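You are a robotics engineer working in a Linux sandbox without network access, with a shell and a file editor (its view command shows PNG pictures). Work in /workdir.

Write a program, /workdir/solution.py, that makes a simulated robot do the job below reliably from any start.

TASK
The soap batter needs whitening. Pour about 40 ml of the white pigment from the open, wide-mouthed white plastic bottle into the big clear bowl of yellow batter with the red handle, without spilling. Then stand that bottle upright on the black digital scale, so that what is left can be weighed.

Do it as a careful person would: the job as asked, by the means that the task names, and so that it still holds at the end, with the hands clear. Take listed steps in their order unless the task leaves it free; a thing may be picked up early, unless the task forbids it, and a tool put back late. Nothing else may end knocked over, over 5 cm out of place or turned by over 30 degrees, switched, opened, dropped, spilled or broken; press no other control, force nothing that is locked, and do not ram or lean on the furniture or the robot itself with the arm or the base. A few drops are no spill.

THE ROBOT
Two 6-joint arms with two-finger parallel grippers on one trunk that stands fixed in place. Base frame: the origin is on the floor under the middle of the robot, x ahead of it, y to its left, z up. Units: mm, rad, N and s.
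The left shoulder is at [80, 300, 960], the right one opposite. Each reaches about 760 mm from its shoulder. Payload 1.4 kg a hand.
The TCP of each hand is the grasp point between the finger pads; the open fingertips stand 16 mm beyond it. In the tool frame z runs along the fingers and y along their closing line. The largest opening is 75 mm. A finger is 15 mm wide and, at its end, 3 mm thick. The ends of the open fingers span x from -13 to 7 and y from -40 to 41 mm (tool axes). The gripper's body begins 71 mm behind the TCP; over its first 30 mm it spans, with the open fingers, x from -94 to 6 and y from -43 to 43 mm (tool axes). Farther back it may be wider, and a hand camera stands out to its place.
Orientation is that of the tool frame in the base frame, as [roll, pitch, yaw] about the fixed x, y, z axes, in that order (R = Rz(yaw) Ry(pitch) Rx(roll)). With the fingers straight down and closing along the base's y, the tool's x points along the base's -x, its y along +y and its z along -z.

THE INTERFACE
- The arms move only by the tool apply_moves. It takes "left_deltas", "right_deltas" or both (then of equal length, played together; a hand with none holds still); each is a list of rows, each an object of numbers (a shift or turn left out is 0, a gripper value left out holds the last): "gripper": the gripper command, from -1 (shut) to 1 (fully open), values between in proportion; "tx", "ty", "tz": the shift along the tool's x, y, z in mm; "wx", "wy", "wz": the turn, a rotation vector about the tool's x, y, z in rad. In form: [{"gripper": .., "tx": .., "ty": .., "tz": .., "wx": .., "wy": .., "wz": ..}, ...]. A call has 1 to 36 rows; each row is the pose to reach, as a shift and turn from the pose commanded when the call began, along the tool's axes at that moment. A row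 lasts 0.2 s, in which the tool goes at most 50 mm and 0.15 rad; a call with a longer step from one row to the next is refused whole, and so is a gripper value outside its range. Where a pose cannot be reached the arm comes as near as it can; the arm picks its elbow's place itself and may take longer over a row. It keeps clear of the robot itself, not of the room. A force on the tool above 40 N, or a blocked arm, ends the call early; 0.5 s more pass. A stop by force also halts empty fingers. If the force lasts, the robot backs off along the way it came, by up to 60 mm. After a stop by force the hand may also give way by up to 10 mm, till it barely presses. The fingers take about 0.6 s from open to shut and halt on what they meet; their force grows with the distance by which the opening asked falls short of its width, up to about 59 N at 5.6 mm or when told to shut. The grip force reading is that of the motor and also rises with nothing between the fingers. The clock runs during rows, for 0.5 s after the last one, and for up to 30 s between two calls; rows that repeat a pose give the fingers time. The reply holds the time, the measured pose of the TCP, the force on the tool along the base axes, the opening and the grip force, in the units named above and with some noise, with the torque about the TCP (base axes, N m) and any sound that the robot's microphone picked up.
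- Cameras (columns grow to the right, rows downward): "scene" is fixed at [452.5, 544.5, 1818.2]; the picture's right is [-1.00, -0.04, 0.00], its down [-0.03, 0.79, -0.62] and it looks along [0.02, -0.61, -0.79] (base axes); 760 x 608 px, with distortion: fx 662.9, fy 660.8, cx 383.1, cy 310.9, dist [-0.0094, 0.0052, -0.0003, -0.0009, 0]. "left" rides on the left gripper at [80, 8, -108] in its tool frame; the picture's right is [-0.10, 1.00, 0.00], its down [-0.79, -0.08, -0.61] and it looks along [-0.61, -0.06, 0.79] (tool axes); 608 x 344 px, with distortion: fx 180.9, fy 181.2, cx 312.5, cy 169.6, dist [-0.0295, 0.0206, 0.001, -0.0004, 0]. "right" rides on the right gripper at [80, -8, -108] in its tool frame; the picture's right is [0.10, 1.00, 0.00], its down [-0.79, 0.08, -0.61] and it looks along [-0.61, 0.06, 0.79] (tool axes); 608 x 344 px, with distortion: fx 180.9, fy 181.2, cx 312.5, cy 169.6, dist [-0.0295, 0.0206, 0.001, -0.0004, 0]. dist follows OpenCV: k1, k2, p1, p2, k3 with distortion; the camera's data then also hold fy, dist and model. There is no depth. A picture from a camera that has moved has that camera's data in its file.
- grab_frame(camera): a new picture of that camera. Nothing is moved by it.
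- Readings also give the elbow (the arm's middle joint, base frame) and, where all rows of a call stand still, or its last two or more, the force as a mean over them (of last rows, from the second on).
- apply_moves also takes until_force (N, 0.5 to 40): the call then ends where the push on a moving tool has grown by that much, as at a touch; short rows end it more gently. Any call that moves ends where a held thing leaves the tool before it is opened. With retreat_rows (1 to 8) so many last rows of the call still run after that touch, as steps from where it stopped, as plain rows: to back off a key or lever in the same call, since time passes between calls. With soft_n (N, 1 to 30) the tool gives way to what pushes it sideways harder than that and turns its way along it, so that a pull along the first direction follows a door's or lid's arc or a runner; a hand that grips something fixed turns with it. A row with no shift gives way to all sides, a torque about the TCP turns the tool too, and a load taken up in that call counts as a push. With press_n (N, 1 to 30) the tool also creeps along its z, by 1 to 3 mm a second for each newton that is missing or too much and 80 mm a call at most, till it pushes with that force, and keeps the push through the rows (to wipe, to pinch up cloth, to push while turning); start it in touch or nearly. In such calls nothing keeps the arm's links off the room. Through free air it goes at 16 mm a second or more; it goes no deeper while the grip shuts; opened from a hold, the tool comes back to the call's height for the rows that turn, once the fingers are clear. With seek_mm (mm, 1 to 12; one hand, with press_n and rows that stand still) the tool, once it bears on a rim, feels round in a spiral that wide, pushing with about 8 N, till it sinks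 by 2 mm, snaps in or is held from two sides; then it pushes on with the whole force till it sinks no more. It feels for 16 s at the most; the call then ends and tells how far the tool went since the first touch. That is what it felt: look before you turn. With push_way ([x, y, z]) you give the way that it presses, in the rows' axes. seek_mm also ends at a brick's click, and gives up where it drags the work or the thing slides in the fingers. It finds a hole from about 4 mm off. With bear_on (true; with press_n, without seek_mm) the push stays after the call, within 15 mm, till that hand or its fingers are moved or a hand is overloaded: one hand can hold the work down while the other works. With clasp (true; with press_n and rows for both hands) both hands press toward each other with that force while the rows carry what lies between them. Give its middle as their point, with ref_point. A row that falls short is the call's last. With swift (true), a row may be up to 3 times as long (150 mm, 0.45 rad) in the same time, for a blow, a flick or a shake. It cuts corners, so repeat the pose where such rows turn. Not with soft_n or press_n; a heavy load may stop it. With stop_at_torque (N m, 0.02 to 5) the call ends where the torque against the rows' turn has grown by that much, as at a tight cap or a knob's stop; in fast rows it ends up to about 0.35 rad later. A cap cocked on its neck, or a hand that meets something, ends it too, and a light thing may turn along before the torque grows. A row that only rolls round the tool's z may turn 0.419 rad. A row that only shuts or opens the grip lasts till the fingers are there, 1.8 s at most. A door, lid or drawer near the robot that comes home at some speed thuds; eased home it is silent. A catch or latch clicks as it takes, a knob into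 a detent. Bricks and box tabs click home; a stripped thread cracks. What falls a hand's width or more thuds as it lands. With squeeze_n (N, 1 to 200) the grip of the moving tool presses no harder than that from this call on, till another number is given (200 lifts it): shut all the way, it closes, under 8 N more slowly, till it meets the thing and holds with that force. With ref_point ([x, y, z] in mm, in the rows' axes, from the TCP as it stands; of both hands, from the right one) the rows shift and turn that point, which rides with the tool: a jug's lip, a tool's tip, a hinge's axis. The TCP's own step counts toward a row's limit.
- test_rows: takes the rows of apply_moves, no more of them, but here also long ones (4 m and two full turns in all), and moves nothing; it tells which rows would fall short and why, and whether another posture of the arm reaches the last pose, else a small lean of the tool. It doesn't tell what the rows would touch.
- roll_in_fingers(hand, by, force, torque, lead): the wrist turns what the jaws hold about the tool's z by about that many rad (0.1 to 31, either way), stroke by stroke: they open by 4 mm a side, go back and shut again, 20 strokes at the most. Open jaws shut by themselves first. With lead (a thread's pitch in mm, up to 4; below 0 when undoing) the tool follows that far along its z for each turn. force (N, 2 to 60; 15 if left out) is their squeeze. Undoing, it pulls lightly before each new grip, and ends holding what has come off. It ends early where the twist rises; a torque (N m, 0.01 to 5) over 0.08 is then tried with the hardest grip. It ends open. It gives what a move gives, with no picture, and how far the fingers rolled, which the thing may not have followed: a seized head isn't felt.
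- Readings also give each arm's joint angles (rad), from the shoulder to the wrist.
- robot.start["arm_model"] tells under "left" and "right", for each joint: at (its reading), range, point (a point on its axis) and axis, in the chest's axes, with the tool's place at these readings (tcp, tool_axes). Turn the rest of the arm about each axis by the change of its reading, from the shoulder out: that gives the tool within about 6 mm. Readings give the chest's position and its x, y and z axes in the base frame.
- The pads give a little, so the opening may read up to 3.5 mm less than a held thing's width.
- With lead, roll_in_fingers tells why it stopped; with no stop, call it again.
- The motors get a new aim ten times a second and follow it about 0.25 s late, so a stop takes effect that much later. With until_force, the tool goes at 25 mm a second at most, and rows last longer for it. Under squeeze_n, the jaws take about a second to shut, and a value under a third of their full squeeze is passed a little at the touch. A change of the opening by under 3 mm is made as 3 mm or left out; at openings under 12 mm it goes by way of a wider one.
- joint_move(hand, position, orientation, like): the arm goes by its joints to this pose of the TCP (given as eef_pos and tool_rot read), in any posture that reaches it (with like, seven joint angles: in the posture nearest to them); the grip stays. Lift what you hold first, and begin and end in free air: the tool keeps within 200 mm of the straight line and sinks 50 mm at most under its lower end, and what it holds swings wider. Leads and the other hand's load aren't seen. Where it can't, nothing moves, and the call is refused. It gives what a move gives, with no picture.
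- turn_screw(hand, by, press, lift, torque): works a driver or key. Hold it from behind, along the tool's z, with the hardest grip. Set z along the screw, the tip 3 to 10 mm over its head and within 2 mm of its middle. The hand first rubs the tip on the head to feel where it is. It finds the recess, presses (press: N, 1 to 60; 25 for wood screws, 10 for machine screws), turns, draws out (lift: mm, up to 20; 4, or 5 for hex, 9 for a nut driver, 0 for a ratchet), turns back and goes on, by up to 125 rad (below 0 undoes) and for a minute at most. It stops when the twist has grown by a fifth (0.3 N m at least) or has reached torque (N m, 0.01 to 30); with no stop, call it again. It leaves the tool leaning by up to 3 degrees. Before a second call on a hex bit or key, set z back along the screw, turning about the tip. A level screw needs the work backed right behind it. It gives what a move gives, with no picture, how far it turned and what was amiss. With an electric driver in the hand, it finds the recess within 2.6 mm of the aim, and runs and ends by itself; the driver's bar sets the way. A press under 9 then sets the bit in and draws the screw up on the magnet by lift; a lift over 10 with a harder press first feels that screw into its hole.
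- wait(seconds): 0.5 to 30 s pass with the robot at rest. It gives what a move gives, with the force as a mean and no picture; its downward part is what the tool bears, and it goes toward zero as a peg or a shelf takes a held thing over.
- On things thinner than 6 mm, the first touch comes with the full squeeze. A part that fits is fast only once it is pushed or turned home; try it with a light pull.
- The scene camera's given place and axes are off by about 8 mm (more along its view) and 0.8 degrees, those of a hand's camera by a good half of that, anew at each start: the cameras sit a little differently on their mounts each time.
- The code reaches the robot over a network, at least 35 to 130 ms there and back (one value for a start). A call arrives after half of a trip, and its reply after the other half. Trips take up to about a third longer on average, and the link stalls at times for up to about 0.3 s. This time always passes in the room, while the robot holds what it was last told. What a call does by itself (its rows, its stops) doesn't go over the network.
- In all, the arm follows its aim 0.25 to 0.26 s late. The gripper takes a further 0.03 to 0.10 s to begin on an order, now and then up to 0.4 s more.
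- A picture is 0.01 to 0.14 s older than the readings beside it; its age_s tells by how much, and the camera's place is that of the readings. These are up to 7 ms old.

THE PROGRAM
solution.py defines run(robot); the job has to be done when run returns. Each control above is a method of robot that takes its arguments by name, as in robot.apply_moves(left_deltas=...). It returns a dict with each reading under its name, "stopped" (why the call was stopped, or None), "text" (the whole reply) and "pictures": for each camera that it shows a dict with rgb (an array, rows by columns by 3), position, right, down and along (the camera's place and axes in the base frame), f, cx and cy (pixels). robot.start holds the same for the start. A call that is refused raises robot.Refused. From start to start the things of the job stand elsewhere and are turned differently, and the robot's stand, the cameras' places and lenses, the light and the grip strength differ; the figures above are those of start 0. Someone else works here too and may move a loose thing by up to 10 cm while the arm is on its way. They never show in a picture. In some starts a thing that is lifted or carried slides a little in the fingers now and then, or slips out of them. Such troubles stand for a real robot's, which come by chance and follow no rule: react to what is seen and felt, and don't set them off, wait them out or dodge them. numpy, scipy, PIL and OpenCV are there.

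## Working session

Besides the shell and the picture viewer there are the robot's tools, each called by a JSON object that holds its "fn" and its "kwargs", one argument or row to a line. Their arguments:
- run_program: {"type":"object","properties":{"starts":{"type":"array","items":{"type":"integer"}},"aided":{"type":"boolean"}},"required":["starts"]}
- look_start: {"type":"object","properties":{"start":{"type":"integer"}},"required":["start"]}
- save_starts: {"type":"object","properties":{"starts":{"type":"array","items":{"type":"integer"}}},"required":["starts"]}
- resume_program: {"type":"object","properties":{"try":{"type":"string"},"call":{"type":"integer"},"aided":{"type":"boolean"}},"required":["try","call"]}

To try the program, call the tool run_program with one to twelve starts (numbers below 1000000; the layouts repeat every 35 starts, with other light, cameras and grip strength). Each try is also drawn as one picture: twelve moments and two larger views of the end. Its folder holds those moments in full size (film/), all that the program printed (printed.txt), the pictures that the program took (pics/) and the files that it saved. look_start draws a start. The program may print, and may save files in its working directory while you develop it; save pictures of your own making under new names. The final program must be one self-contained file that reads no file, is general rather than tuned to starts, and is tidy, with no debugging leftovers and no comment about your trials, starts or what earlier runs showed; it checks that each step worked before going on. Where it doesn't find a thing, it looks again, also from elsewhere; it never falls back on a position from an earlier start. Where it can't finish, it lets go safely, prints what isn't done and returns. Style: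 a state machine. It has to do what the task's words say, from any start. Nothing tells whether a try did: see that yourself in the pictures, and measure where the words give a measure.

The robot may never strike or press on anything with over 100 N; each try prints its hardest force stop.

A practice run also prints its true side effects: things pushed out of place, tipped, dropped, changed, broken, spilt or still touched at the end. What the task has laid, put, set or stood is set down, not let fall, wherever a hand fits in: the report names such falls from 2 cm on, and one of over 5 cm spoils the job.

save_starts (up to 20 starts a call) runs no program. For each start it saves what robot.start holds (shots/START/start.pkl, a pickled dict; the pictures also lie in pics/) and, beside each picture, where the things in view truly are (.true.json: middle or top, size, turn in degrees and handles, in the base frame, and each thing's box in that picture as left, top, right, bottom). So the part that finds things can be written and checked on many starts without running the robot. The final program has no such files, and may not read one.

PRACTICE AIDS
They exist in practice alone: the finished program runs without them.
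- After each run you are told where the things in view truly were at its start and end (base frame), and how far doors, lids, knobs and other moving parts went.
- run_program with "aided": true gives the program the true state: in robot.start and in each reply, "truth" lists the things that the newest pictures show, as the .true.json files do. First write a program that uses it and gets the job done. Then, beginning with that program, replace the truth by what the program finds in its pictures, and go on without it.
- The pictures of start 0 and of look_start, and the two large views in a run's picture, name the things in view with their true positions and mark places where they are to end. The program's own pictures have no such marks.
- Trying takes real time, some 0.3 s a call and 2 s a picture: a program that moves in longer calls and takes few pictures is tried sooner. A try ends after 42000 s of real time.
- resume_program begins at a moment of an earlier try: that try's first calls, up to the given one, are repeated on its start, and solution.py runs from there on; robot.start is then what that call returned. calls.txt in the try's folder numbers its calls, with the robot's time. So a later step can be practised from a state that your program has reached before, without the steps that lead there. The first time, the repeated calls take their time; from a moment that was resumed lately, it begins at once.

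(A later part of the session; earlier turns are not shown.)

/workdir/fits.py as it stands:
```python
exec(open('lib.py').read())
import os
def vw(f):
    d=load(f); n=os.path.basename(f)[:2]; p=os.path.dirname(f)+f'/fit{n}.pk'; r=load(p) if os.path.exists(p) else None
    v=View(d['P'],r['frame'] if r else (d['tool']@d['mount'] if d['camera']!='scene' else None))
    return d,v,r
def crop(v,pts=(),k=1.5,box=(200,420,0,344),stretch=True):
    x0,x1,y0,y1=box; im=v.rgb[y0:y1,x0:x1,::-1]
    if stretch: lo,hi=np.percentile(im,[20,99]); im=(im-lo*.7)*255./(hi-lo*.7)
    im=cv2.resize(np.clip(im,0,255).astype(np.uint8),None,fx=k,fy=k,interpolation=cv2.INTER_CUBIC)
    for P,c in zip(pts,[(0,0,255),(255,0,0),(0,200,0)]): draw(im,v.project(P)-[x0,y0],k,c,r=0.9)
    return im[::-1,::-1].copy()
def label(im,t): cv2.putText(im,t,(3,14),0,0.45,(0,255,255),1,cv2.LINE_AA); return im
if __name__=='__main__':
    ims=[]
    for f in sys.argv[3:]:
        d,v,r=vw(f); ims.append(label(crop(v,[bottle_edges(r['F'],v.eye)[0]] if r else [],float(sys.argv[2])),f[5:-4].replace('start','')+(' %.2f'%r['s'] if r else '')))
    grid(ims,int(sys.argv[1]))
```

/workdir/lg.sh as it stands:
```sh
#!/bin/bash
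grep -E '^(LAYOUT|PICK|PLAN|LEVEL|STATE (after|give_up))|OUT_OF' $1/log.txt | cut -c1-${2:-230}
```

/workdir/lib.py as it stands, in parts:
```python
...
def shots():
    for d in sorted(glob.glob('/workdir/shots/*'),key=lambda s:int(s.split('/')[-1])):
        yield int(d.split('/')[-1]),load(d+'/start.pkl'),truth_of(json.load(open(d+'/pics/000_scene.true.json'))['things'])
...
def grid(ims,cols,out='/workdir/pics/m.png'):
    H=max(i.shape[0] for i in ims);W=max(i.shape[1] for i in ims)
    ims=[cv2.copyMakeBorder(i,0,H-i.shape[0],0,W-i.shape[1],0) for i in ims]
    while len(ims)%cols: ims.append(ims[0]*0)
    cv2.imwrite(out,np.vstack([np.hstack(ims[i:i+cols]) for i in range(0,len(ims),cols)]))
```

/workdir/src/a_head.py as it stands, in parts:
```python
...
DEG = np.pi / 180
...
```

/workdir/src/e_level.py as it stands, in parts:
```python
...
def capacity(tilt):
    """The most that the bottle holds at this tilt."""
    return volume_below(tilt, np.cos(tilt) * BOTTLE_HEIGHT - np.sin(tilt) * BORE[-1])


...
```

```bash
cd /workdir; for r in runs/017* runs/018*; do echo == $r; ./lg.sh $r 260 | grep -E 'LEVEL|PLAN|PICK'; done
```

```text
== runs/017_start45
PICK right pitch 20 h 96 offset [  7.7 -30.2  -5.5] skew [-2.  4.  0.]
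PLAN pitch 23 tcp [ 2.1 -0.3 94.7] side -50 cost 0.1
LEVEL 258.2 poured 0.0 (portion 0.0, predicted 0.0) bias 3.5 gaugebias 2.5 
LEVEL 233.4 poured 24.7 (portion 24.7, predicted 20.9) bias 4.0 gaugebias 2.9 (array([0. , 1.3, 2.5, 3.8, 4.6, 5.4, 6.2, 7. , 8. ]), array([61.6, 64.1, 66.6, 69.3, 69.3, 69.3, 69.9, 69.9, 69.9]))
LEVEL 225.8 poured 32.4 (portion 7.6, predicted 11.0) bias 3.5 gaugebias 2.7 (array([0. , 1.1, 2.3, 3.1, 3.9, 4.7, 5.5, 6.3]), array([63.2, 65.8, 68.4, 69.9, 70. , 70. , 70. , 70.1]))
LEVEL 222.3 poured 35.8 (portion 3.5, predicted 5.5) bias 3.1 gaugebias 2.4 (array([0. , 1.2, 2.4, 3.2, 4. , 4.8]), array([64.5, 67.2, 70. , 70.4, 70.4, 70.6]))
LEVEL 218.7 poured 39.4 (portion 3.6, predicted 3.5) bias 3.1 gaugebias 2.5 (array([0. , 1.2, 2.4, 3.2, 4. ]), array([64.9, 67.6, 70.1, 71.1, 71.1]))
PLAN pitch 23 tcp [ 0.9 -0.3 94.8] Stand(place=array([562., 112., 918.]), yaw=np.float64(0.7147547336168897), cost=np.float64(0.10687155869569681))
== runs/018_start35
PICK left pitch 15 h 99 offset [ 2.5 18.8 -6.3] skew [ 2.3 -0.3  0. ]
PLAN pitch 18 tcp [  7.2  -0.2 101.3] Stand(place=array([500.,  40., 900.]), yaw=np.float64(-0.8166865789286333), cost=np.float64(4.6766692885794985))
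PICK left pitch 15 h 99 offset [  1.9  23.9 -21.9] skew [-1.  -1.9 -0.1]
PLAN pitch 20 tcp [ 1.6 -0.1 97.7] Stand(place=array([480.,  40., 900.]), yaw=np.float64(-0.5841529472642075), cost=np.float64(4.494968262347454))
PICK left pitch 15 h 99 offset [15.  15.6 -4.1] skew [2.5 2.2 0. ]
PLAN pitch 18 tcp [ 0.8 -0.2 97.8] Stand(place=array([460.,  40., 900.]), yaw=np.float64(-0.6035786303517865), cost=np.float64(4.416206449658781))
PICK left pitch 15 h 99 offset [19.1 10.1 -4. ] skew [3.5 3.1 0.1]
PLAN pitch 18 tcp [  4.6   0.2 102.1] Stand(place=array([440.,  40., 900.]), yaw=np.float64(-0.6292416981654523), cost=np.float64(4.385305991224239))
PICK left pitch 15 h 99 offset [14.3 11.8 -1.7] skew [3.2 2.3 0.1]
PLAN pitch 20 tcp [ 3.   0.1 97.7] Stand(place=array([420.,  20., 900.]), yaw=np.float64(-0.6909383527667232), cost=np.float64(4.385305991224208))
PICK left pitch 15 h 99 offset [10.  18.2  1.3] skew [2.8 1.5 0.1]
PICK left pitch 15 h 99 offset [21.5  5.3 -4. ] skew [4.7 2.7 0.1]
PLAN pitch 16 tcp [  3.   -0.5 101.2] Stand(place=array([420.,  20., 900.]), yaw=np.float64(-0.6884080175570915), cost=np.float64(4.388636695455027))
PICK left pitch 15 h 99 offset [  9.7   8.3 -12.9] skew [0.8 1.6 0. ]
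== runs/018_start36
PICK right pitch 25 h 86 offset [-27.2 -16.3   1.1] skew [1.6 0.4 0. ]
PICK right pitch 20 h 96 offset [-36.4 -14.5  -8.3] skew [ 1.1 -2.4  0. ]
PLAN pitch 21 tcp [-0.8 -0.1 95.1] side -50 cost 0.0
LEVEL 250.5 poured 0.0 (portion 0.0, predicted 0.0) bias 1.6 gaugebias 0.6 
LEVEL 240.4 poured 10.1 (portion 10.1, predicted 20.5) bias 0.2 gaugebias -0.4 (array([0. , 1.2, 2.5, 3.7, 4.5, 5.4, 6.2, 7.1, 7.9]), array([64.2, 66.8, 69.7, 71.1, 71.5, 72.1, 72.1, 72.5, 72.7]))
LEVEL 228.3 poured 22.2 (portion 12.1, predicted 21.6) bias -1.0 gaugebias -0.6 (array([0. , 1.2, 2.5, 3.9, 4.8, 5.7, 6.5, 7.4, 8.2]), array([66.9, 69.1, 71.4, 74. , 74.1, 74.1, 74.2, 74.7, 74.7]))
LEVEL 223.0 poured 27.5 (portion 5.3, predicted 0.0) bias 1.0 gaugebias -0.0 
LEVEL 217.7 poured 32.8 (portion 5.3, predicted 0.0) bias 2.5 gaugebias 1.5 
LEVEL 223.4 poured 27.1 (portion -5.7, predicted 4.4) bias 1.5 gaugebias -0.2 (array([0. , 1.3, 2.5, 3.4, 4.2]), array([66.2, 68.7, 71.5, 71.9, 72.3]))
LEVEL 220.0 poured 30.5 (portion 3.4, predicted 0.0) bias 2.8 gaugebias 1.8 
LEVEL 221.5 poured 29.1 (portion -1.4, predicted 6.3) bias 1.3 gaugebias 0.1 (array([0. , 1.3, 2.5, 3.8, 5.1, 6.4, 7.2, 8.2]), array([60. , 62. , 64.5, 66.6, 69.3, 71.4, 71.6, 72.2]))
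LEVEL 220.8 poured 29.7 (portion 0.7, predicted 0.0) bias 2.6 gaugebias 1.6 
LEVEL 222.2 poured 28.3 (portion -1.5, predicted 5.9) bias 1.6 gaugebias 0.8 (array([ 0. ,  1.2,  2.5,  3.7,  5.1,  6.4,  7.6,  8.9, 10.1, 11.4, 12.2, 13.1, 14.2]), array([56.5, 58.6, 60.8, 62.9, 64.6, 66.3, 67.8, 69.7, 69.8, 71.2, 71.5, 71.7, 71.8]))
LEVEL 221.3 poured 29.2 (portion 0.9, predicted 4.3) bias 0.9 gaugebias 1.2 (array([ 0. ,  1.6,  2.8,  4.1,  5.3,  6.8,  8.2,  9.5, 10.9, 12.2, 13.2, 14. , 15.1, 15.9]), array([57.3, 59.2, 61.8, 63.3, 65.9, 67.4, 68.4, 69.9, 70.9, 71.7, 71.9, 71.7, 72.5, 72.6]
== runs/018_start37
PICK right pitch 20 h 96 offset [-17.2  16.2   9.1] skew [-1.4 -1.6  0. ]
PLAN pitch 26 tcp [-1.3  0.  99.1] side 58 cost 0.6
LEVEL 254.1 poured 0.0 (portion 0.0, predicted 0.0) bias -0.3 gaugebias -1.3 
LEVEL 240.1 poured 13.9 (portion 13.9, predicted 19.7) bias -1.1 gaugebias -1.1 (array([0. , 1.1, 2.3, 3.5, 4.2, 5. , 5.8, 6.5, 7.3]), array([66. , 68.9, 71.6, 72.9, 73.5, 73.5, 73.6, 74.2, 74.2]))
LEVEL 220.4 poured 33.7 (portion 19.8, predicted 19.0) bias -1.0 gaugebias -1.0 (array([0. , 1.2, 2.4, 3.1, 3.9, 4.7, 5.5, 6.3, 7.1]), array([68.6, 70.7, 73.7, 74.7, 74.9, 75.2, 75.6, 75.8, 76. ]))
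LEVEL 216.2 poured 37.8 (portion 4.1, predicted 6.0) bias -1.4 gaugebias -0.8 (array([0. , 1.2, 2.3, 3.1, 3.9, 4.6]), array([69.7, 72.4, 74.8, 75.6, 75.6, 75.6]))
PLAN pitch 32 tcp [ -0.5  -0.5 102.6] Stand(place=array([458.,  35., 900.]), yaw=np.float64(0.6765476636492158), cost=np.float64(4.752765569997647))
PICK left pitch 25 h 86 offset [-14.8  -6.5  11.7] skew [ 1.8 -2.4  0. ]
PLAN pitch 26 tcp [ 2.9  0.1 87.5] Stand(place=array([562., 176., 918.]), yaw=np.float64(-0.22879908092049514), cost=np.float64(0.0))
== runs/018_start38
PICK right pitch 15 h 99 offset [ 11.2 -25.   -4.4] skew [0.7 1.  0. ]
PLAN pitch 18 tcp [ -0.4  -0.1 103.9] Stand(place=array([ 560., -100.,  900.]), yaw=np.float64(0.42635506306622406), cost=np.float64(6.384845844700243))
PICK right pitch 15 h 99 offset [ 10.3 -24.6  -1.6] skew [-0.4  2.6 -0. ]
PLAN pitch 15 tcp [ 1.1 -0.8 98.3] side -65 cost 1.7
LEVEL 257.8 poured 0.0 (portion 0.0, predicted 0.0) bias 1.7 gaugebias 0.7 
LEVEL 238.5 poured 19.3 (portion 19.3, predicted 0.0) bias 3.0 gaugebias 2.0 
LEVEL 237.3 poured 20.5 (portion 1.2, predicted 10.4) bias 0.9 gaugebias 2.0 (array([0. , 1.2, 2.4, 3.2, 3.9, 4.7, 5.5]), array([64.1, 67.1, 68.9, 70.2, 70.1, 71.3, 71.4]))
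LEVEL 214.7 poured 43.2 (portion 22.7, predicted 13.4) bias 2.3 gaugebias 2.1 (array([0. , 1.2, 2.4, 3.7, 4.5, 5.2, 6. ]), array([66.1, 69.1, 71.3, 73.3, 73.3, 73.3, 73.7]))
PLAN pitch 24 tcp [  2.   -0.2 102.1] Stand(place=array([623.4,  59.5, 918. ]), yaw=np.float64(0.6015863159373187), cost=np.float64(0.6208179756000394))
== runs/018_start39
PICK right pitch 20 h 96 offset [-9.7 -4.1  1.3] skew [-1.6  2.9  0. ]
PLAN pitch 22 tcp [ 3.4 -0.5 99. ] side 58 cost 0.7
LEVEL 257.4 poured 0.0 (portion 0.0, predicted 0.0) bias -0.8 gaugebias -1.8 
LEVEL 234.4 poured 23.0 (portion 23.0, predicted 20.0) bias -0.4 gaugebias -1.5 (array([0. , 1.2, 2.4, 3.2, 4.1, 4.9, 5.8, 6.6, 7.4]), array([66.5, 69.3, 71.9, 72.9, 73.5, 73.5, 74. , 74.1, 74.8]))
LEVEL 228.0 poured 29.4 (portion 6.5, predicted 12.6) bias -1.3 gaugebias -1.9 (array([0. , 1.2, 2.4, 3.2, 4. , 4.8, 5.7, 6.5]), array([68.5, 70.8, 73.3, 74. , 74.5, 74.4, 74.4, 74.9]))
LEVEL 228.1 poured 29.3 (portion -0.1, predicted 7.2) bias -2.9 gaugebias -4.1 (array([0. , 1.2, 2.4, 3.3, 4.1, 4.9]), array([69.8, 72.3, 74.8, 74.9, 75.7, 75.7]))
LEVEL 227.0 poured 30.4 (portion 1.1, predicted 8.6) bias -4.2 gaugebias -4.2 (array([0. , 1.2, 2.4, 3.2, 4.1, 4.9, 5.7]), array([71.1, 73.7, 76.2, 76.9, 76.9, 76.9, 77.2]))
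LEVEL 225.8 poured 31.6 (portion 1.2, predicted 0.0) bias -1.8 gaugebias -2.8 
LEVEL 223.9 poured 33.6 (portion 2.0, predicted 4.9) bias -2.5 gaugebias -2.9 (array([0. , 1.2, 2.4, 3.2, 4.1]), array([70.4, 73. , 75.4, 76. , 76. ]))
LEVEL 220.6 poured 36.8 (portion 3.3, predicted 7.2) bias -3.3 gaugebias -3.0 (array([0. , 1.2, 2.4, 3.3, 4.1, 4.9]), array([71.2, 73.8, 76.2, 76.9, 76.9, 77.3]))
LEVEL 212.0 poured 45.4 (portion 8.6, predicted 0.0) bias -0.5 gaugebias -1.5 
PLAN pitch 44 tcp [ 8.  -0.1 98.6] Stand(place=array([537., -65., 900.]), yaw=np.float64(0.4578196665980634), cost=np.float64(4.498762579107794))
PICK right pitch 25 h 86 offset [-4.3 -5.7  2.6] skew [-1.5  3.6  0. ]
PLAN pitch 26 tcp [-0.2 -0.2 97.3] Stand(place=array([562.,  76., 918.]), yaw=np.float64(0.6411129526317418), cost=np.float64(0.008947656437335853))
== runs/018_start41
PICK left pitch 15 h 99 offset [-26.3  37.9 -21.8] skew [ 0.5 -1.4  0. ]
PLAN pitch 15 tcp [ 3.1  0.4 97.8] Stand(place=array([500., 120., 900.]), yaw=np.float64(-0.42618122671798025), cost=np.float64(4.981224513828489))
== runs/018_start42
PICK left pitch 15 h 99 offset [ 8.4  2.5 -2.7] skew [-0.  -0.1  0. ]
PLAN pitch 17 tcp [ 4.7 -0.3 97.7] Stand(place=array([540.,   0., 900.]), yaw=np.float64(-0.559425348792481), cost=np.float64(4.585202651858218))
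PICK right pitch 15 h 99 offset [ 9.8 -2.9  2.6] skew [0.1 1.5 0. ]
PLAN pitch 17 tcp [  1.7  -0.8 100. ] side -58 cost 0.3
LEVEL 256.0 poured 0.0 (portion 0.0, predicted 0.0) bias 2.3 gaugebias 1.3 
LEVEL 247.3 poured 8.7 (portion 8.7, predicted 21.0) bias 0.7 gaugebias 0.4 (array([0. , 1.3, 2.5, 3.7, 4.6, 5.4, 6.4, 7.3, 8.2]), array([63.4, 65.8, 68.3, 70.4, 70.4, 70.9, 70.9, 71.2, 71.4]))
LEVEL 237.5 poured 18.5 (portion 9.8, predicted 0.0) bias 2.3 gaugebias 1.3 
LEVEL 233.5 poured 22.5 (portion 4.0, predicted 0.0) bias 2.4 gaugebias 1.4 
LEVEL 233.9 poured 22.1 (portion -0.4, predicted 8.9) bias 0.5 gaugebias 0.6 (array([0. , 1.2, 2.5, 3.3, 4.2, 5. , 5.8]), array([65.4, 67.7, 70.2, 71.1, 71.1, 71.2, 72.1]))
LEVEL 234.9 poured 21.1 (portion -1.0, predicted 0.0) bias 2.6 gaugebias 1.6 
LEVEL 233.2 poured 22.8 (portion 1.7, predicted 8.8) bias 1.4 gaugebias 1.3 (array([0. , 1.2, 2.5, 3.3, 4.2, 5. , 5.9]), array([64.5, 67.1, 69.7, 71. , 71. , 71.1, 71. ]))
LEVEL 227.4 poured 28.6 (portion 5.8, predicted 13.9) bias 0.2 gaugebias -0.8 (array([0. , 1.2, 2.5, 3.3, 4.2, 5. , 5.9, 6.7]), array([66.4, 68.3, 71.1, 72.3, 73. , 73. , 73.1, 73.3]))
LEVEL 223.8 poured 32.2 (portion 3.5, predicted 0.0) bias 3.3 gaugebias 2.3 
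PLAN pitch 45 tcp [  3.5  -0.  102.6] Stand(place=array([520.,   0., 900.]), yaw=np.float64(0.5886455962434249), cost=np.float64(4.553331853067546))
PICK right pitch 15 h 99 offset [10.6 -1.7  1.1] skew [0.2 1.8 0. ]
PLAN pitch 17 tcp [ 0.8 -0.2 97.9] side 58 cost 0.1
LEVEL 226.3 poured 29.7 (portion -2.4, predicted 0.0) bias -0.6 gaugebias -1.6 
LEVEL 225.4 poured 30.6 (portion 0.8, predicted 5.0) bias -1.6 gaugebias -1.6 (array([0. , 1.2, 2.7, 3.5, 4.3]), array([68.9, 72. , 74.4, 74.4, 74.8]))
LEVEL 220.8 poured 35.2 (portion 4.6, predicted 0.0) bias -1.4 gaugebias -2.4 
== runs/018_start44
PICK right pitch 15 h 99 offset [-1.7  4.3  7.7] skew [0.1 2.9 0. ]
PLAN pitch 12 tcp [-2.3 -1.1 95.3] side -65 cost 1.1
LEVEL 257.8 poured 0.0 (portion 0.0, predicted 0.0) bias 0.9 gaugebias -0.1 
LEVEL 242.4 poured 15.5 (portion 15.5, predicted 20.9) bias 0.2 gaugebias -0.2 (array([0. , 1.2, 2.6, 3.8, 4.5, 5.4, 6.2, 7. , 7.9]), array([64.7, 67.2, 69.9, 71.8, 71.8, 72.2, 72.3, 72.2, 73.1]))
LEVEL 224.8 poured 33.0 (portion 17.5, predicted 17.5) bias 0.2 gaugebias -0.1 (array([0. , 1.2, 2.4, 3.6, 4.4, 5.2, 6. , 6.8]), array([66.4, 69.4, 71.7, 73.7, 73.8, 73.8, 74.3, 74.4]))
LEVEL 214.1 poured 43.8 (portion 10.8, predicted 6.3) bias 1.2 gaugebias -0.2 (array([0. , 1.2, 2.4, 3.2, 4. ]), array([68.4, 71. , 72.7, 74.8, 74.7]))
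PLAN pitch 16 tcp [  2.6   0.3 100.1] Stand(place=array([589.7, 171.2, 918. ]), yaw=np.float64(0.7964694786435135), cost=np.float64(4.674992438664156))
```

```bash
cd /workdir; cat t_flow.py; cat lib.py | head -40; ls runs/016*/ | head -50; grep -h LEVEL runs/016*/log.txt | cut -c1-260
```

```text
__name__='x'; exec(open('fits.py').read())
D=[]
for r,V0,V1 in (('016_start10',254,214.5),('016_start6',256.7,192.5),('016_start7',257.7,197.2),('016_start8',261.8,164.5),('016_start9',257.3,186.5)):
    P=[load(f) for f in sorted(glob.glob(f'runs/{r}/*_[rl]_[abp][0-9]*.pkl'))]; M=load(f'runs/{r}/moves.pk')
    H=P[3]['held']; t=np.array([d['last']['time_s'] for d in P]); rd=np.array([np.arccos((d['tool']@H)[2,2]) for d in P])/DEG
    tr=np.array([d['truth']['titanium dioxide bottle']['tilt'] for d in P]); b=(tr-rd)[4:-4].mean()
    mv=[(m['t'],len(m['goals'])) for m in M if 'x_pour' in m['who']]
    T=[];A=[]
    for te,n in mv:
        i=np.searchsorted(t,te-0.01)
        if i==0 or i>=len(t): continue
        T+=[te-.5-.2*n+.25,te-.25]; A+=[rd[i-1],rd[i]]
    T=np.array(T);A=np.array(A)+b; print(r,'bias %.1f'%b,np.round(A[8:16],1),np.round(np.diff(T[8:16]),1),V0-V1); D.append((T,A,V0,V0-V1))
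tt=np.arange(40,95,.25); CAP=np.array([capacity(x*DEG) for x in tt])
def sim(T,A,V,k,p,off):
    V0=V
    for t in np.arange(T[0],T[-1],.05):
        h=V-np.interp(np.interp(t,T,A)+off,tt,CAP); V-=.05*k*25*(max(h,0)/25)**p
    return V0-V
for p in (1,1.5,2,2.5):
    f=least_squares(lambda x:[sim(T,A,257,x[0],p,x[1])-d for T,A,V,d in D],[.2,0]); print(p,f.x,f.fun)
import glob,pickle,json,sys,time
for f in sorted(glob.glob('/workdir/src/[a-x]*.py')): exec(compile(open(f).read(),f,'exec'))
np.set_printoptions(precision=2,suppress=True,linewidth=220)
def load(f): return pickle.load(open(f,'rb'))
def truth_of(things):
    t={x['name']:x for x in things}; o={}
    if 'batter bowl' in t:
        w=t['batter bowl']; y=w['yaw']*DEG; o['bowl']=(np.array([*w['centre'][:2],1030.])+13*heading(y),y)
    if 'digital scale' in t:
        w=t['digital scale']; o['scale']=(np.array([*w['centre'][:2],918.]),(w['yaw']+90)*DEG)
    if 'titanium dioxide bottle' in t:
        w=t['titanium dioxide bottle']; o['bottle']=(np.array(w['centre'])-75*UP,w['tilt'])
    return o
def shots():
    for d in sorted(glob.glob('/workdir/shots/*'),key=lambda s:int(s.split('/')[-1])):
        yield int(d.split('/')[-1]),load(d+'/start.pkl'),truth_of(json.load(open(d+'/pics/000_scene.true.json'))['things'])
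def wrap(a): return (a+np.pi)%(2*np.pi)-np.pi
def draw(im,U,k,col=(0,0,255),r=1):
    for u in U.reshape(-1,2): cv2.circle(im,tuple(np.round(((u+.5)*k-.5)*8).astype(int)),int(8*r),col,-1,cv2.LINE_AA,3)
def grid(ims,cols,out='/workdir/pics/m.png'):
    H=max(i.shape[0] for i in ims);W=max(i.shape[1] for i in ims)
    ims=[cv2.copyMakeBorder(i,0,H-i.shape[0],0,W-i.shape[1],0) for i in ims]
    while len(ims)%cols: ims.append(ims[0]*0)
    cv2.imwrite(out,np.vstack([np.hstack(ims[i:i+cols]) for i in range(0,len(ims),cols)]))
runs/016_start10/:
01_s_survey.scene.pkl
02_r_aim.sight_bottle.pkl
03_r_approach.sight_bottle.pkl
04_r_approach.sight_bottle.pkl
05_r_approach.sight_bottle.pkl
06_r_approach.sight_bottle.pkl
07_r_approach.sight_bottle.pkl
08_r_approach.sight_bottle.pkl
09_r_grasp.pkl
10_r_grasp.pkl
11_r_lift.feel.pkl
12_s_x_pour.scene.pkl
13_r_a35.pkl
14_r_a45.pkl
15_r_a55.pkl
16_r_a60.pkl
17_s_s60.pkl
18_r_p67_0.pkl
19_r_p70_0.pkl
20_r_p70_1.pkl
21_r_p70_2.pkl
22_r_p70_3.pkl
23_r_p73_0.pkl
24_r_p73_1.pkl
25_r_p73_2.pkl
26_r_p73_3.pkl
27_r_p76_0.pkl
28_r_p76_1.pkl
29_r_p76_2.pkl
30_r_p76_3.pkl
31_r_b60.pkl
32_r_b55.pkl
33_r_b45.pkl
34_r_b35.pkl
35_r_x_pour.feel.pkl
36_r_place.feel.pkl
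37_r_place.pkl
38_r_place.pkl
39_r_display.pkl
calls.txt
display.png
film
film.png
fit02.pk
fit03.pk
fit04.pk
fit05.pk
fit06.pk
fit07.pk
```

```bash
cd /workdir; sed -n '/STATE measure/,/STATE straighten/p' runs/017_start45/log.txt | cut -c1-200 | head -90
```

```text
STATE measure t=41
measure.tilt_to 9 t=43.6 [ 482.1 -173.3 1148.2] dp [-1.  -0.1  1.2] dR [-0.4 -0.5  0.3] dq [ -3  -8 -23 -40 -14  21] F [-4.4 -0.9 -7.7] op 63.5  
   true mid in tool 11 [27.5 21.2 10.4] model [18.9  0.4  5.8] tilt 35
   fit 11 measure 0.44 [ 0.1  0.6 -1. ] [ 1.   0.6 -0. ]
   gauge 11 V 258.8 tilt 33.8 read 31.4 q 0.91
measure.tilt_to 3 t=46.9 [ 480.  -170.6 1144.6] dp [-0.9 -0.3  1.4] dR [-0.6 -0.4 -0. ] dq [ -4 -11 -15 -44 -25  20] F [-4.3 -1.1 -7.6] op 63.5  
   true mid in tool 12 [28.8 20.5 10.5] model [18.9  0.4  5.8] tilt 42
   fit 12 measure 0.43 [ 1.   0.3 -0.4] [ 0.3 -2.   0. ]
   gauge 12 V 255.5 tilt 40.0 read 38.3 q 0.84
measure.tilt_to 3 t=50.2 [ 477.9 -167.2 1140.4] dp [-1.2  0.8  2.2] dR [-0.6 -0.7  0. ] dq [ -8  -7 -17 -36 -35  21] F [ 2.1  0.2 -0.7] op 63.5  
   true mid in tool 13 [28.8 19.5 11.9] model [18.9  0.4  5.8] tilt 49
   fit 13 measure 0.42 [ 0.2  0.6 -0. ] [1.  0.6 0. ]
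   gauge 13 V 253.2 tilt 48.0 read 45.1 q 0.81
measure.tilt_to 3 t=53.5 [ 477.3 -165.7 1136. ] dp [-0.6  0.6  4. ] dR [-0.3 -1.   0.3] dq [ -4  -9 -11 -31 -30  25] F [-3.6 -0.5 -5.7] op 63.5  
   true mid in tool 14 [30.5 19.  13.2] model [18.9  0.4  5.8] tilt 56
   fit 14 measure 0.43 [ 0.2  0.6 -1.4] [1.  0.7 0. ]
   gauge 14 V 265.1 tilt 55.4 read 52.2 q 0.60
LEVEL 258.2 poured 0.0 (portion 0.0, predicted 0.0) bias 3.5 gaugebias 2.5 
STATE pour t=55
   true mid in tool 15 [30.5 19.  13.2] model [18.9  0.4  5.8] tilt 56
pour.tilt_to 7 t=59.2 [ 475.  -165.5 1127. ] dp [-2.1 -0.3  5.6] dR [-0.6 -1.1 -0.1] dq [ -5  -1  -9 -30 -47  24] F [ 0.3  0.3 -1.1] op 63.5  
pour.tilt_to 3 t=60.5 [ 476.8 -165.6 1121.4] dp [-0.2 -0.4  3. ] dR [-0.8 -0.8 -0.2] dq [ -4  -8  -7 -27 -51  24] F [-1.3  0.2 -4.2] op 63.5  
pour.tilt_to 3 t=61.7 [ 476.  -165.9 1119.3] dp [-1.1 -0.7  4. ] dR [-0.7 -0.9 -0.3] dq [ -4  -5  -8 -27 -53  24] F [-1.8  0.  -3.8] op 63.5  
pour.tilt_to 3 t=63.0 [ 475.8 -164.9 1114.4] dp [-1.3  0.4  1.8] dR [-0.4 -0.3 -0. ] dq [ -4  -9 -10 -27 -47  23] F [4.4 0.2 0.7] op 63.5  
pour.tilt_to 1 t=63.8 [ 475.9 -165.  1114.2] dp [-1.2  0.3  1.6] dR [-0.4 -0.3 -0. ] dq [ -4  -9 -11 -27 -47  23] F [-0.7 -0.1 -2.7] op 63.5  
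pour.tilt_to 1 t=64.6 [ 476.  -165.  1114.2] dp [-1.1  0.3  1.7] dR [-0.5 -0.4 -0.1] dq [ -4  -8 -12 -25 -49  21] F [ 0.7  0.1 -2.6] op 63.5  
pour.tilt_to 1 t=65.4 [ 476.1 -165.  1113.5] dp [-1.1  0.3  1.4] dR [-0.2 -0.3 -0.2] dq [ -3  -8 -15 -22 -45  18] F [ 3.   0.6 -0.6] op 63.5  
pour.tilt_to 1 t=66.2 [ 476.1 -165.  1113.3] dp [-1.1  0.3  1.2] dR [-0.2 -0.3 -0.2] dq [ -3  -7 -17 -21 -45  18] F [ 2.2  0.2 -0.2] op 63.5  
pour.tilt_to 1 t=67.2 [ 476.1 -165.1 1113.3] dp [-1.1  0.3  1.5] dR [-0.4 -0.4 -0.2] dq [ -4  -7 -15 -21 -49  20] F [ 1.9  0.5 -1.3] op 63.5  
STATE measure t=67
measure.tilt_to 14 t=70.6 [ 486.7 -172.5 1143.8] dp [ 3.6  0.7 -3.2] dR [ 0.2  0.5 -0.1] dq [  2 -32  -5 -49  -6   8] F [4.3 1.2 1. ] op 63.5  
   true mid in tool 16 [26.1 18.4 10.2] model [18.9  0.4  5.8] tilt 36
   fit 16 measure 0.44 [-0.2  0.5 -0.3] [ 1.   0.7 -0. ]
   gauge 16 V 232.8 tilt 35.1 read 32.6 q 0.87
measure.tilt_to 3 t=74.0 [ 479.9 -169.7 1146.3] dp [-1.   0.6  3.1] dR [-0.2 -0.8  0.1] dq [ -4  -7 -19 -36 -21  18] F [ -7.8  -0.8 -10.3] op 63.5  
   true mid in tool 17 [28.6 20.5 10.4] model [18.9  0.4  5.8] tilt 42
   fit 17 measure 0.45 [0.2 0.5 0.1] [0.9 0.6 0. ]
   gauge 17 V 230.6 tilt 40.9 read 38.2 q 0.91
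measure.tilt_to 3 t=77.4 [ 478.5 -166.7 1141.1] dp [-0.6  1.3  2.9] dR [-0.5 -1.   0. ] dq [ -8  -5 -20 -29 -34  20] F [-2.2  0.1 -5.2] op 63.5  
   true mid in tool 18 [29.2 19.8 11.6] model [18.9  0.4  5.8] tilt 48
   fit 18 measure 0.42 [ 1.6  0.9 -0.6] [0.6 1.4 0. ]
   gauge 18 V 232.4 tilt 47.9 read 45.0 q 0.67
measure.tilt_to 3 t=80.9 [ 478.1 -165.6 1134.5] dp [0.2 0.7 2.5] dR [-0.3 -0.9 -0. ] dq [ -5  -8 -17 -25 -34  19] F [-3.9  1.  -4.6] op 63.5  
   true mid in tool 19 [30.4 19.5 13.2] model [18.9  0.4  5.8] tilt 56
   fit 19 measure 0.42 [ 0.1  0.6 -1.9] [ 1.1 -0.2  0. ]
   gauge 19 V 237.9 tilt 55.7 read 52.3 q 0.72
LEVEL 233.4 poured 24.7 (portion 24.7, predicted 20.9) bias 4.0 gaugebias 2.9 (array([0. , 1.3, 2.5, 3.8, 4.6, 5.4, 6.2, 7. , 8. ]), array([61.6, 64.1, 66.6, 69.3, 69.3, 69.3, 69.9, 69.9, 69.9]))
STATE pour t=82
   true mid in tool 20 [30.4 19.5 13.2] model [18.9  0.4  5.8] tilt 56
pour.tilt_to 7 t=86.7 [ 477.1 -164.4 1124.5] dp [0.1 0.8 4.8] dR [-0.5 -1.1 -0. ] dq [ -6 -10  -2 -28 -47  23] F [2.2 0.5 1.1] op 63.5  
pour.tilt_to 3 t=87.8 [ 474.5 -164.8 1121.5] dp [-2.5  0.4  4.9] dR [-0.5 -0.7 -0.1] dq [ -6  -2  -8 -31 -49  21] F [ 0.4 -0.7 -0.2] op 63.5  
pour.tilt_to 3 t=89.0 [ 476.1 -164.2 1117.4] dp [-1.   1.1  4. ] dR [-0.5 -0.7 -0. ] dq [ -6 -10  -2 -29 -49  22] F [-3.6 -0.1 -4.2] op 63.5  
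pour.tilt_to 1 t=89.8 [ 476.5 -164.  1116.9] dp [-0.7  1.4  5. ] dR [-0.1 -0.7  0.1] dq [ -4 -11   0 -27 -42  20] F [ 4.9 -0.1  2.7] op 63.5  
pour.tilt_to 1 t=90.6 [ 476.9 -164.3 1116. ] dp [-0.3  1.1  4.1] dR [-0.1 -0.5 -0. ] dq [ -4 -12  -2 -25 -42  18] F [ 1.2  1.1 -1.9] op 63.5  
pour.tilt_to 1 t=91.4 [ 476.9 -164.3 1116. ] dp [-0.3  1.1  4.1] dR [-0.1 -0.5 -0. ] dq [ -4 -12  -2 -25 -42  18] F [ 0.1  0.3 -1.5] op 63.5  
pour.tilt_to 1 t=92.2 [ 476.9 -164.3 1116. ] dp [-0.3  1.1  4.3] dR [-0.2 -0.6 -0. ] dq [ -4 -11  -1 -26 -45  19] F [ 0.7  0.1 -0.8] op 63.5  
pour.tilt_to 1 t=93.0 [ 476.8 -164.4 1115.5] dp [-0.4  1.   4.1] dR [-0.3 -0.7 -0.1] dq [ -5 -10  -2 -25 -48  20] F [ 2.   0.6 -0.7] op 63.5  
STATE measure t=93
measure.tilt_to 14 t=96.4 [ 486.2 -173.  1144. ] dp [ 3.1  0.2 -3. ] dR [ 0.2  0.5 -0.1] dq [  3 -30  -7 -49  -5   8] F [5.7 1.2 1.7] op 63.5  
   true mid in tool 21 [26.7 18.8 10. ] model [18.9  0.4  5.8] tilt 36
   fit 21 measure 0.45 [ 0.1  0.5 -0.4] [ 0.9  0.3 -0. ]
   gauge 21 V 226.1 tilt 35.0 read 32.5 q 0.82
measure.tilt_to 3 t=99.9 [ 480.2 -169.1 1146. ] dp [-0.7  1.2  2.8] dR [-0.4 -1.   0.1] dq [ -7  -4 -25 -29 -25  19] F [-2.3  1.  -3.3] op 63.5  
   true mid in tool 22 [28.3 20.  11. ] model [18.9  0.4  5.8] tilt 41
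   fit 22 measure 0.47 [ 0.8  0.5 -0.6] [ 1.   0.2 -0. ]
   gauge 22 V 226.4 tilt 40.7 read 38.1 q 0.86
measure.tilt_to 3 t=103.3 [ 478.7 -167.4 1142. ] dp [-0.4  0.6  3.8] dR [-0.2 -1.1  0.3] dq [ -3  -5 -20 -27 -24  24] F [-0.4  1.5 -2.6] op 63.5  
   true mid in tool 23 [29.5 20.3 11.8] model [18.9  0.4  5.8] tilt 48
   fit 23 measure 0.41 [ 2.5  1.1 -0.6] [ 0.2  2.6 -0. ]
   gauge 23 V 224.7 tilt 48.5 read 45.2 q 0.69
measure.tilt_to 3 t=106.8 [ 477.5 -165.3 1137.7] dp [-0.4  1.   5.7] dR [-0.  -1.4  0.2] dq [ -4  -4 -15 -23 -29  21] F [-8.  -0.5 -9.4] op 63.5  
   true mid in tool 24 [30.1 19.3 12.6] model [18.9  0.4  5.8] tilt 56
   fit 24 measure 0.45 [ 1.6  0.9 -0.6] [ 0.6  1.2 -0. ]
   gauge 24 V 226.1 tilt 54.4 read 52.3 q 0.69
LEVEL 225.8 poured 32.4 (portion 7.6, predicted 11.0) bias 3.5 gaugebias 2.7 (array([0. , 1.1, 2.3, 3.1, 3.9, 4.7, 5.5, 6.3]), array([63.2, 65.8, 68.4, 69.9, 70. , 70. , 70. , 70.1]))
STATE pour t=108
   true mid in tool 25 [30.1 19.3 12.6] model [18.9  0.4  5.8] tilt 55
pour.tilt_to 9 t=113.2 [ 474.4 -164.7 1124.1] dp [-2.6  0.5  5.8] dR [-0.3 -0.9  0. ] dq [ -4  -1 -10 -29 -42  21] F [3.8 1.8 1.6] op 63.5  
pour.tilt_to 3 t=114.4 [ 475.6 -164.7 1121.1] dp [-1.5  0.5  5.9] dR [-0.  -1.   0.1] dq [ -3  -3 -10 -22 -39  21] F [1.8 0.  1.4] op 63.5  
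pour.tilt_to 3 t=115.6 [ 476.6 -164.5 1114.3] dp [-0.6  0.9  2.3] dR [-0.2 -0.3  0.1] dq [ -3 -15  -2 -30 -42  22] F [-5.7  2.  -6.7] op 63.5  
pour.tilt_to 1 t=116.4 [ 476.5 -164.2 1114.8] dp [-0.7  1.2  3.6] dR [-0.3 -0.4 -0. ] dq [ -5 -12  -1 -28 -46  20] F [-0.1 -0.5 -1.2] op 63.5  
pour.tilt_to 1 t=117.2 [ 476.5 -164.2 1114.8] dp [-0.7  1.2  3.9] dR [-0.5 -0.6 -0. ] dq [ -6 -11   0 -29 -50  22] F [-0.6  0.3 -2.1] op 63.5  
pour.tilt_to 1 t=118.0 [ 476.5 -164.2 1115. ] dp [-0.7  1.2  4.6] dR [-0.6 -0.7 -0.1] dq [ -7  -9   1 -28 -53  20] F [ 1.6  1.8 -0.4] op 63.5  
STATE measure t=118
measure.tilt_to 14 t=121.4 [ 487.1 -174.  1144.5] dp [ 4.  -0.8 -2.5] dR [ 0.1  0.6 -0.2] dq [  7 -35   3 -56  -3  10] F [4.1 0.6 0. ] op 63.5  
   true mid in tool 26 [26.9 18.5 10.4] model [18.9  0.4  5.8] tilt 36
   fit 26 measure 0.44 [ 0.2  0.4 -0.6] [1. 0. 0.]
   gauge 26 V 222.4 tilt 34.9 read 32.5 q 0.81
measure.tilt_to 3 t=124.8 [ 481.6 -169.6 1145.7] dp [0.7 0.7 2.5] dR [-0.2 -1.   0.1] dq [ -4  -9 -22 -29 -22  19] F [-3.5 -0.3 -6.5] op 63.5  
   true mid in tool 27 [28.6 20.3 10.6] model [18.9  0.4  5.8] tilt 41
```

```bash
cd /workdir; cat > t_flow2.py <<'E'
exec(open('lib.py').read()); import re
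tt=np.arange(30,95,.25); CAP=np.array([capacity(x*DEG) for x in tt])
D=[]
for r in sorted(glob.glob('runs/01[78]*')):
    txt=open(r+'/log.txt').read(); prev=None
    for m in re.finditer(r'LEVEL ([\d.]+) .*?gaugebias (-?[\d.]+) (\(array\(\[(.*?)\]\), array\(\[(.*?)\]\)\))?',txt,re.S):
        V,e=float(m[1]),float(m[2])
        if m[3] and prev:
            T=np.array(eval(m[4]));A=np.array(eval(m[5]))
            if abs(e-prev[1])<0.45: D.append((r[9:],T,A+(e+prev[1])/2,prev[0],prev[0]-V))
        prev=(V,e)
def sim(T,A,V,k,p,off):
    V0=V; TT=[];AA=[]
    for i in range(1,len(T)): TT+=[T[i-1]+.35,T[i]-.25]; AA+=[A[i-1],A[i]]
    TT+=[T[-1]+.55,T[-1]+1.0,T[-1]+1.6]; AA+=[A[-1],A[-1]-3,A[-1]-13]
    for t in np.arange(TT[0],TT[-1],.05):
        h=V-np.interp(np.interp(t,TT,AA)+off,tt,CAP); V-=.05*k*(max(h,0)/25)**p
    return V0-V
print([(d[0],round(d[4],1)) for d in D])
for p in (1,1.5,2,2.5):
    f=least_squares(lambda x:[(sim(T,A,V,x[0],p,x[1])-d) for r,T,A,V,d in D],[4,0.3],loss='soft_l1',f_scale=2); print(p,f.x,np.std(f.fun),f.fun)
E
python3 t_flow2.py; python3 t_flow.py
```

```text
[('start45', 24.8), ('start45', 7.6), ('start45', 3.5), ('start45', 3.6), ('start36', 12.1), ('start36', 0.9), ('start37', 14.0), ('start37', 19.7), ('start37', 4.2), ('start38', 1.2), ('start38', 22.6), ('start39', 23.0), ('start39', 6.4), ('start39', 1.1), ('start39', 1.9), ('start39', 3.3), ('start42', 1.7), ('start42', 0.9), ('start44', 15.4), ('start44', 17.6), ('start44', 10.7)]
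1 [3.83 0.2 ] 3.4662323667344688 [-8.49 -2.92 -1.81 -1.64  5.41  1.17  0.61  1.42  3.5   5.13  0.17 -7.67 -1.19  1.   -0.24  3.    1.25  0.67 -0.58 -1.01 -4.77]
1.5 [2.68 0.7 ] 3.5174696500815346 [-9.01 -2.99 -1.44 -1.62  4.93  1.61  0.22  1.28  3.14  4.93  0.84 -8.06 -1.28  1.35 -0.02  2.71  1.4   0.95 -1.09 -1.21 -4.86]
2 [1.6  1.22] 3.5588467227595286 [-9.27 -3.01 -1.28 -1.54  4.69  1.89 -0.01  1.21  2.96  4.83  1.25 -8.27 -1.28  1.55  0.08  2.57  1.47  1.07 -1.32 -1.33 -4.89]
2.5 [0.85 1.75] 3.5872923079922736 [-9.41 -2.98 -1.17 -1.48  4.56  2.09 -0.13  1.16  2.85  4.81  1.49 -8.38 -1.26  1.68  0.16  2.5   1.56  1.15 -1.44 -1.4  -4.91]
016_start10 bias -1.2 [64.7 67.9 67.8 71.  71.  74.  74.3 59.5] [1.  6.2 1.  6.2 1.  6.2 1.8] 39.5
016_start6 bias 0.8 [67.8 70.1 70.2 73.6 73.6 76.3 76.3 61.8] [1.  6.2 1.  6.2 1.  6.2 1.8] 64.19999999999999
016_start7 bias 0.1 [66.9 69.7 69.7 73.1 73.1 76.2 76.2 61.3] [1.  6.5 1.  6.4 1.  6.4 1.8] 60.5
016_start8 bias 3.1 [69.3 72.4 72.4 75.7 75.8 78.8 78.8 63.9] [1.  6.5 1.  6.4 1.  6.5 1.8] 97.30000000000001
016_start9 bias 0.9 [67.7 70.8 70.8 73.8 73.8 76.5 76.5 61.1] [1.  6.5 1.  6.5 1.  6.5 1.8] 70.80000000000001
1 [0.15 0.6 ] [-0.1   0.9   2.52 -1.47 -1.69]
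1.5 [0.1  1.12] [-0.47  0.9   2.69 -1.12 -2.01]
2 [0.05 1.74] [-0.53  0.91  2.8  -1.1  -2.11]
2.5 [0.03 2.26] [-0.58  0.93  2.88 -1.09 -2.18]
```

```bash
cd /workdir; cat > t_lay.py <<'E'
exec(open('lib.py').read())
ims=[]
for n,S,T in shots():
    P=S['pictures']['scene']
    print(n,'cam',np.round(P['position']),'bowl',T['bowl'][0][:2].round(),'scale',T['scale'][0][:2].round(),'bottle',T['bottle'][0][:2].round() if 'bottle' in T else None, 'L',np.round(S['left_eef_pos']),'base',np.round(S['chest position']))
    if n in (35,36,37,38,39,41,42,44,46,47,48,49): ims.append(cv2.resize(P['rgb'][:,:,::-1],None,fx=.62,fy=.62,interpolation=cv2.INTER_AREA))
grid(ims,4)
E
python3 t_lay.py
```

```text
0 cam [ 452.  544. 1818.] bowl [ 543. -150.] scale [600. 180.] bottle [618.  43.] L [307. 302. 885.] base [ -0.   0. 960.]
1 cam [1236. -212. 1621.] bowl [ 523. -224.] scale [550. 130.] bottle [550. -10.] L [ 306.  300. 1032.] base [  0.   0. 960.]
2 cam [ 908. -593. 1770.] bowl [ 585. -215.] scale [550. 180.] bottle [470.  35.] L [ 305.  300. 1032.] base [ -0.   0. 960.]
3 cam [ 178.  584. 2196.] bowl [ 715. -286.] scale [600.  80.] bottle [ 689. -103.] L [305. 302. 885.] base [  0.  -0. 960.]
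4 cam [ 521. -667. 1874.] bowl [ 598. -301.] scale [550.  80.] bottle [550. -60.] L [ 306.  300. 1033.] base [ -0.  -0. 960.]
5 cam [ -21.  777. 1922.] bowl [ 650. -221.] scale [600. 130.] bottle [600. -10.] L [307. 298. 885.] base [  0.  -0. 960.]
6 cam [ -30.  726. 2013.] bowl [ 614. -109.] scale [600. 280.] bottle [600. 140.] L [308. 303. 884.] base [  0.   0. 960.]
7 cam [1026.  218. 1876.] bowl [ 604. -213.] scale [600. 180.] bottle [707.  19.] L [306. 301. 885.] base [ -0.  -0. 960.]
8 cam [1145. -528. 1619.] bowl [ 603. -313.] scale [550.  80.] bottle [550. -60.] L [ 303.  301. 1032.] base [ -0.  -0. 960.]
9 cam [ 139. -547. 1750.] bowl [ 709. -170.] scale [600. 180.] bottle [600.  40.] L [306. 302. 885.] base [ -0.  -0. 960.]
10 cam [-120. -639. 2093.] bowl [ 516. -201.] scale [550. 130.] bottle [550. -10.] L [ 306.  300. 1034.] base [  0.   0. 960.]
11 cam [ 209.  397. 1866.] bowl [ 539. -315.] scale [550.  80.] bottle [550. -60.] L [ 305.  300. 1033.] base [  0.   0. 960.]
12 cam [ 108.  663. 2097.] bowl [ 643. -225.] scale [600. 130.] bottle [600. -10.] L [305. 302. 885.] base [ -0.  -0. 960.]
13 cam [  15. -598. 1730.] bowl [ 608. -229.] scale [550. 130.] bottle [441.  -8.] L [ 306.  301. 1033.] base [  0.   0. 960.]
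14 cam [1007. -719. 1713.] bowl [ 677. -279.] scale [600.  80.] bottle [600. -60.] L [306. 301. 885.] base [ -0.  -0. 960.]
15 cam [ 357.  699. 1647.] bowl [ 650. -246.] scale [600. 130.] bottle [600. -10.] L [303. 298. 892.] base [ -0.  -0. 960.]
16 cam [ 142. -628. 1790.] bowl [ 618. -195.] scale [550. 230.] bottle [550.  90.] L [ 306.  302. 1033.] base [ -0.  -0. 960.]
17 cam [ 553.  487. 1850.] bowl [ 618. -206.] scale [550. 180.] bottle [472.  33.] L [ 303.  301. 1033.] base [ -0.   0. 960.]
18 cam [ 646.  484. 1866.] bowl [ 648. -106.] scale [550. 230.] bottle [550.  90.] L [ 305.  298. 1033.] base [ -0.  -0. 960.]
19 cam [  53. -759. 2114.] bowl [ 612. -200.] scale [550. 130.] bottle [550. -10.] L [ 306.  300. 1033.] base [ -0.  -0. 960.]
35 cam [  96. -458. 1757.] bowl [ 543. -150.] scale [600. 180.] bottle [618.  43.] L [306. 300. 885.] base [ -0.   0. 960.]
36 cam [ -22. -555. 1737.] bowl [ 523. -224.] scale [550. 130.] bottle [550. -10.] L [ 305.  300. 1033.] base [ -0.  -0. 960.]
37 cam [1254.  -13. 1620.] bowl [ 585. -215.] scale [550. 180.] bottle [470.  35.] L [ 305.  298. 1032.] base [ -0.  -0. 960.]
38 cam [ 178.  521. 1776.] bowl [ 715. -286.] scale [600.  80.] bottle [ 689. -103.] L [305. 300. 884.] base [  0.  -0. 960.]
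39 cam [1258.  200. 1590.] bowl [ 598. -301.] scale [550.  80.] bottle [550. -60.] L [ 306.  300. 1033.] base [ -0.  -0. 960.]
40 cam [  35. -580. 1635.] bowl [ 650. -221.] scale [600. 130.] bottle [600. -10.] L [307. 302. 885.] base [  0.   0. 960.]
41 cam [ 204.  700. 1648.] bowl [ 614. -109.] scale [600. 280.] bottle [600. 140.] L [309. 298. 885.] base [  0.   0. 960.]
42 cam [ 854.  631. 1687.] bowl [ 604. -213.] scale [600. 180.] bottle [707.  19.] L [307. 299. 885.] base [ -0.   0. 960.]
43 cam [  71. -821. 2077.] bowl [ 603. -313.] scale [550.  80.] bottle [550. -60.] L [ 305.  302. 1032.] base [ -0.  -0. 960.]
44 cam [ 362. -553. 1852.] bowl [ 709. -170.] scale [600. 180.] bottle [600.  40.] L [306. 298. 885.] base [ -0.   0. 960.]
45 cam [ 851.  262. 1875.] bowl [ 516. -201.] scale [550. 130.] bottle [550. -10.] L [ 306.  301. 1034.] base [ -0.   0. 960.]
46 cam [  -4. -429. 1827.] bowl [ 539. -315.] scale [550.  80.] bottle [550. -60.] L [ 305.  298. 1033.] base [ -0.  -0. 960.]
47 cam [ 792.  492. 1836.] bowl [ 643. -225.] scale [600. 130.] bottle [600. -10.] L [306. 300. 885.] base [ -0.   0. 960.]
48 cam [ 632. -837. 1621.] bowl [ 608. -229.] scale [550. 130.] bottle [441.  -8.] L [ 305.  302. 1033.] base [ -0.  -0. 960.]
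49 cam [ 688. -871. 1677.] bowl [ 677. -279.] scale [600.  80.] bottle [600. -60.] L [306. 302. 885.] base [  0.  -0. 960.]
50 cam [ 375.  713. 1640.] bowl [ 650. -246.] scale [600. 130.] bottle [600. -10.] L [302. 301. 889.] base [  0.   0. 960.]
51 cam [  62. -760. 2124.] bowl [ 618. -195.] scale [550. 230.] bottle [550.  90.] L [ 306.  297. 1033.] base [ -0.   0. 960.]
52 cam [ 901. -675. 1688.] bowl [ 618. -206.] scale [550. 180.] bottle [472.  33.] L [ 303.  301. 1033.] base [ -0.   0. 960.]
53 cam [ 441.  464. 1890.] bowl [ 648. -106.] scale [550. 230.] bottle [550.  90.] L [ 305.  300. 1032.] base [  0.  -0. 960.]
54 cam [ 108.  437. 1793.] bowl [ 612. -200.] scale [550. 130.] bottle [550. -10.] L [ 306.  300. 1033.] base [  0.   0. 960.]
```

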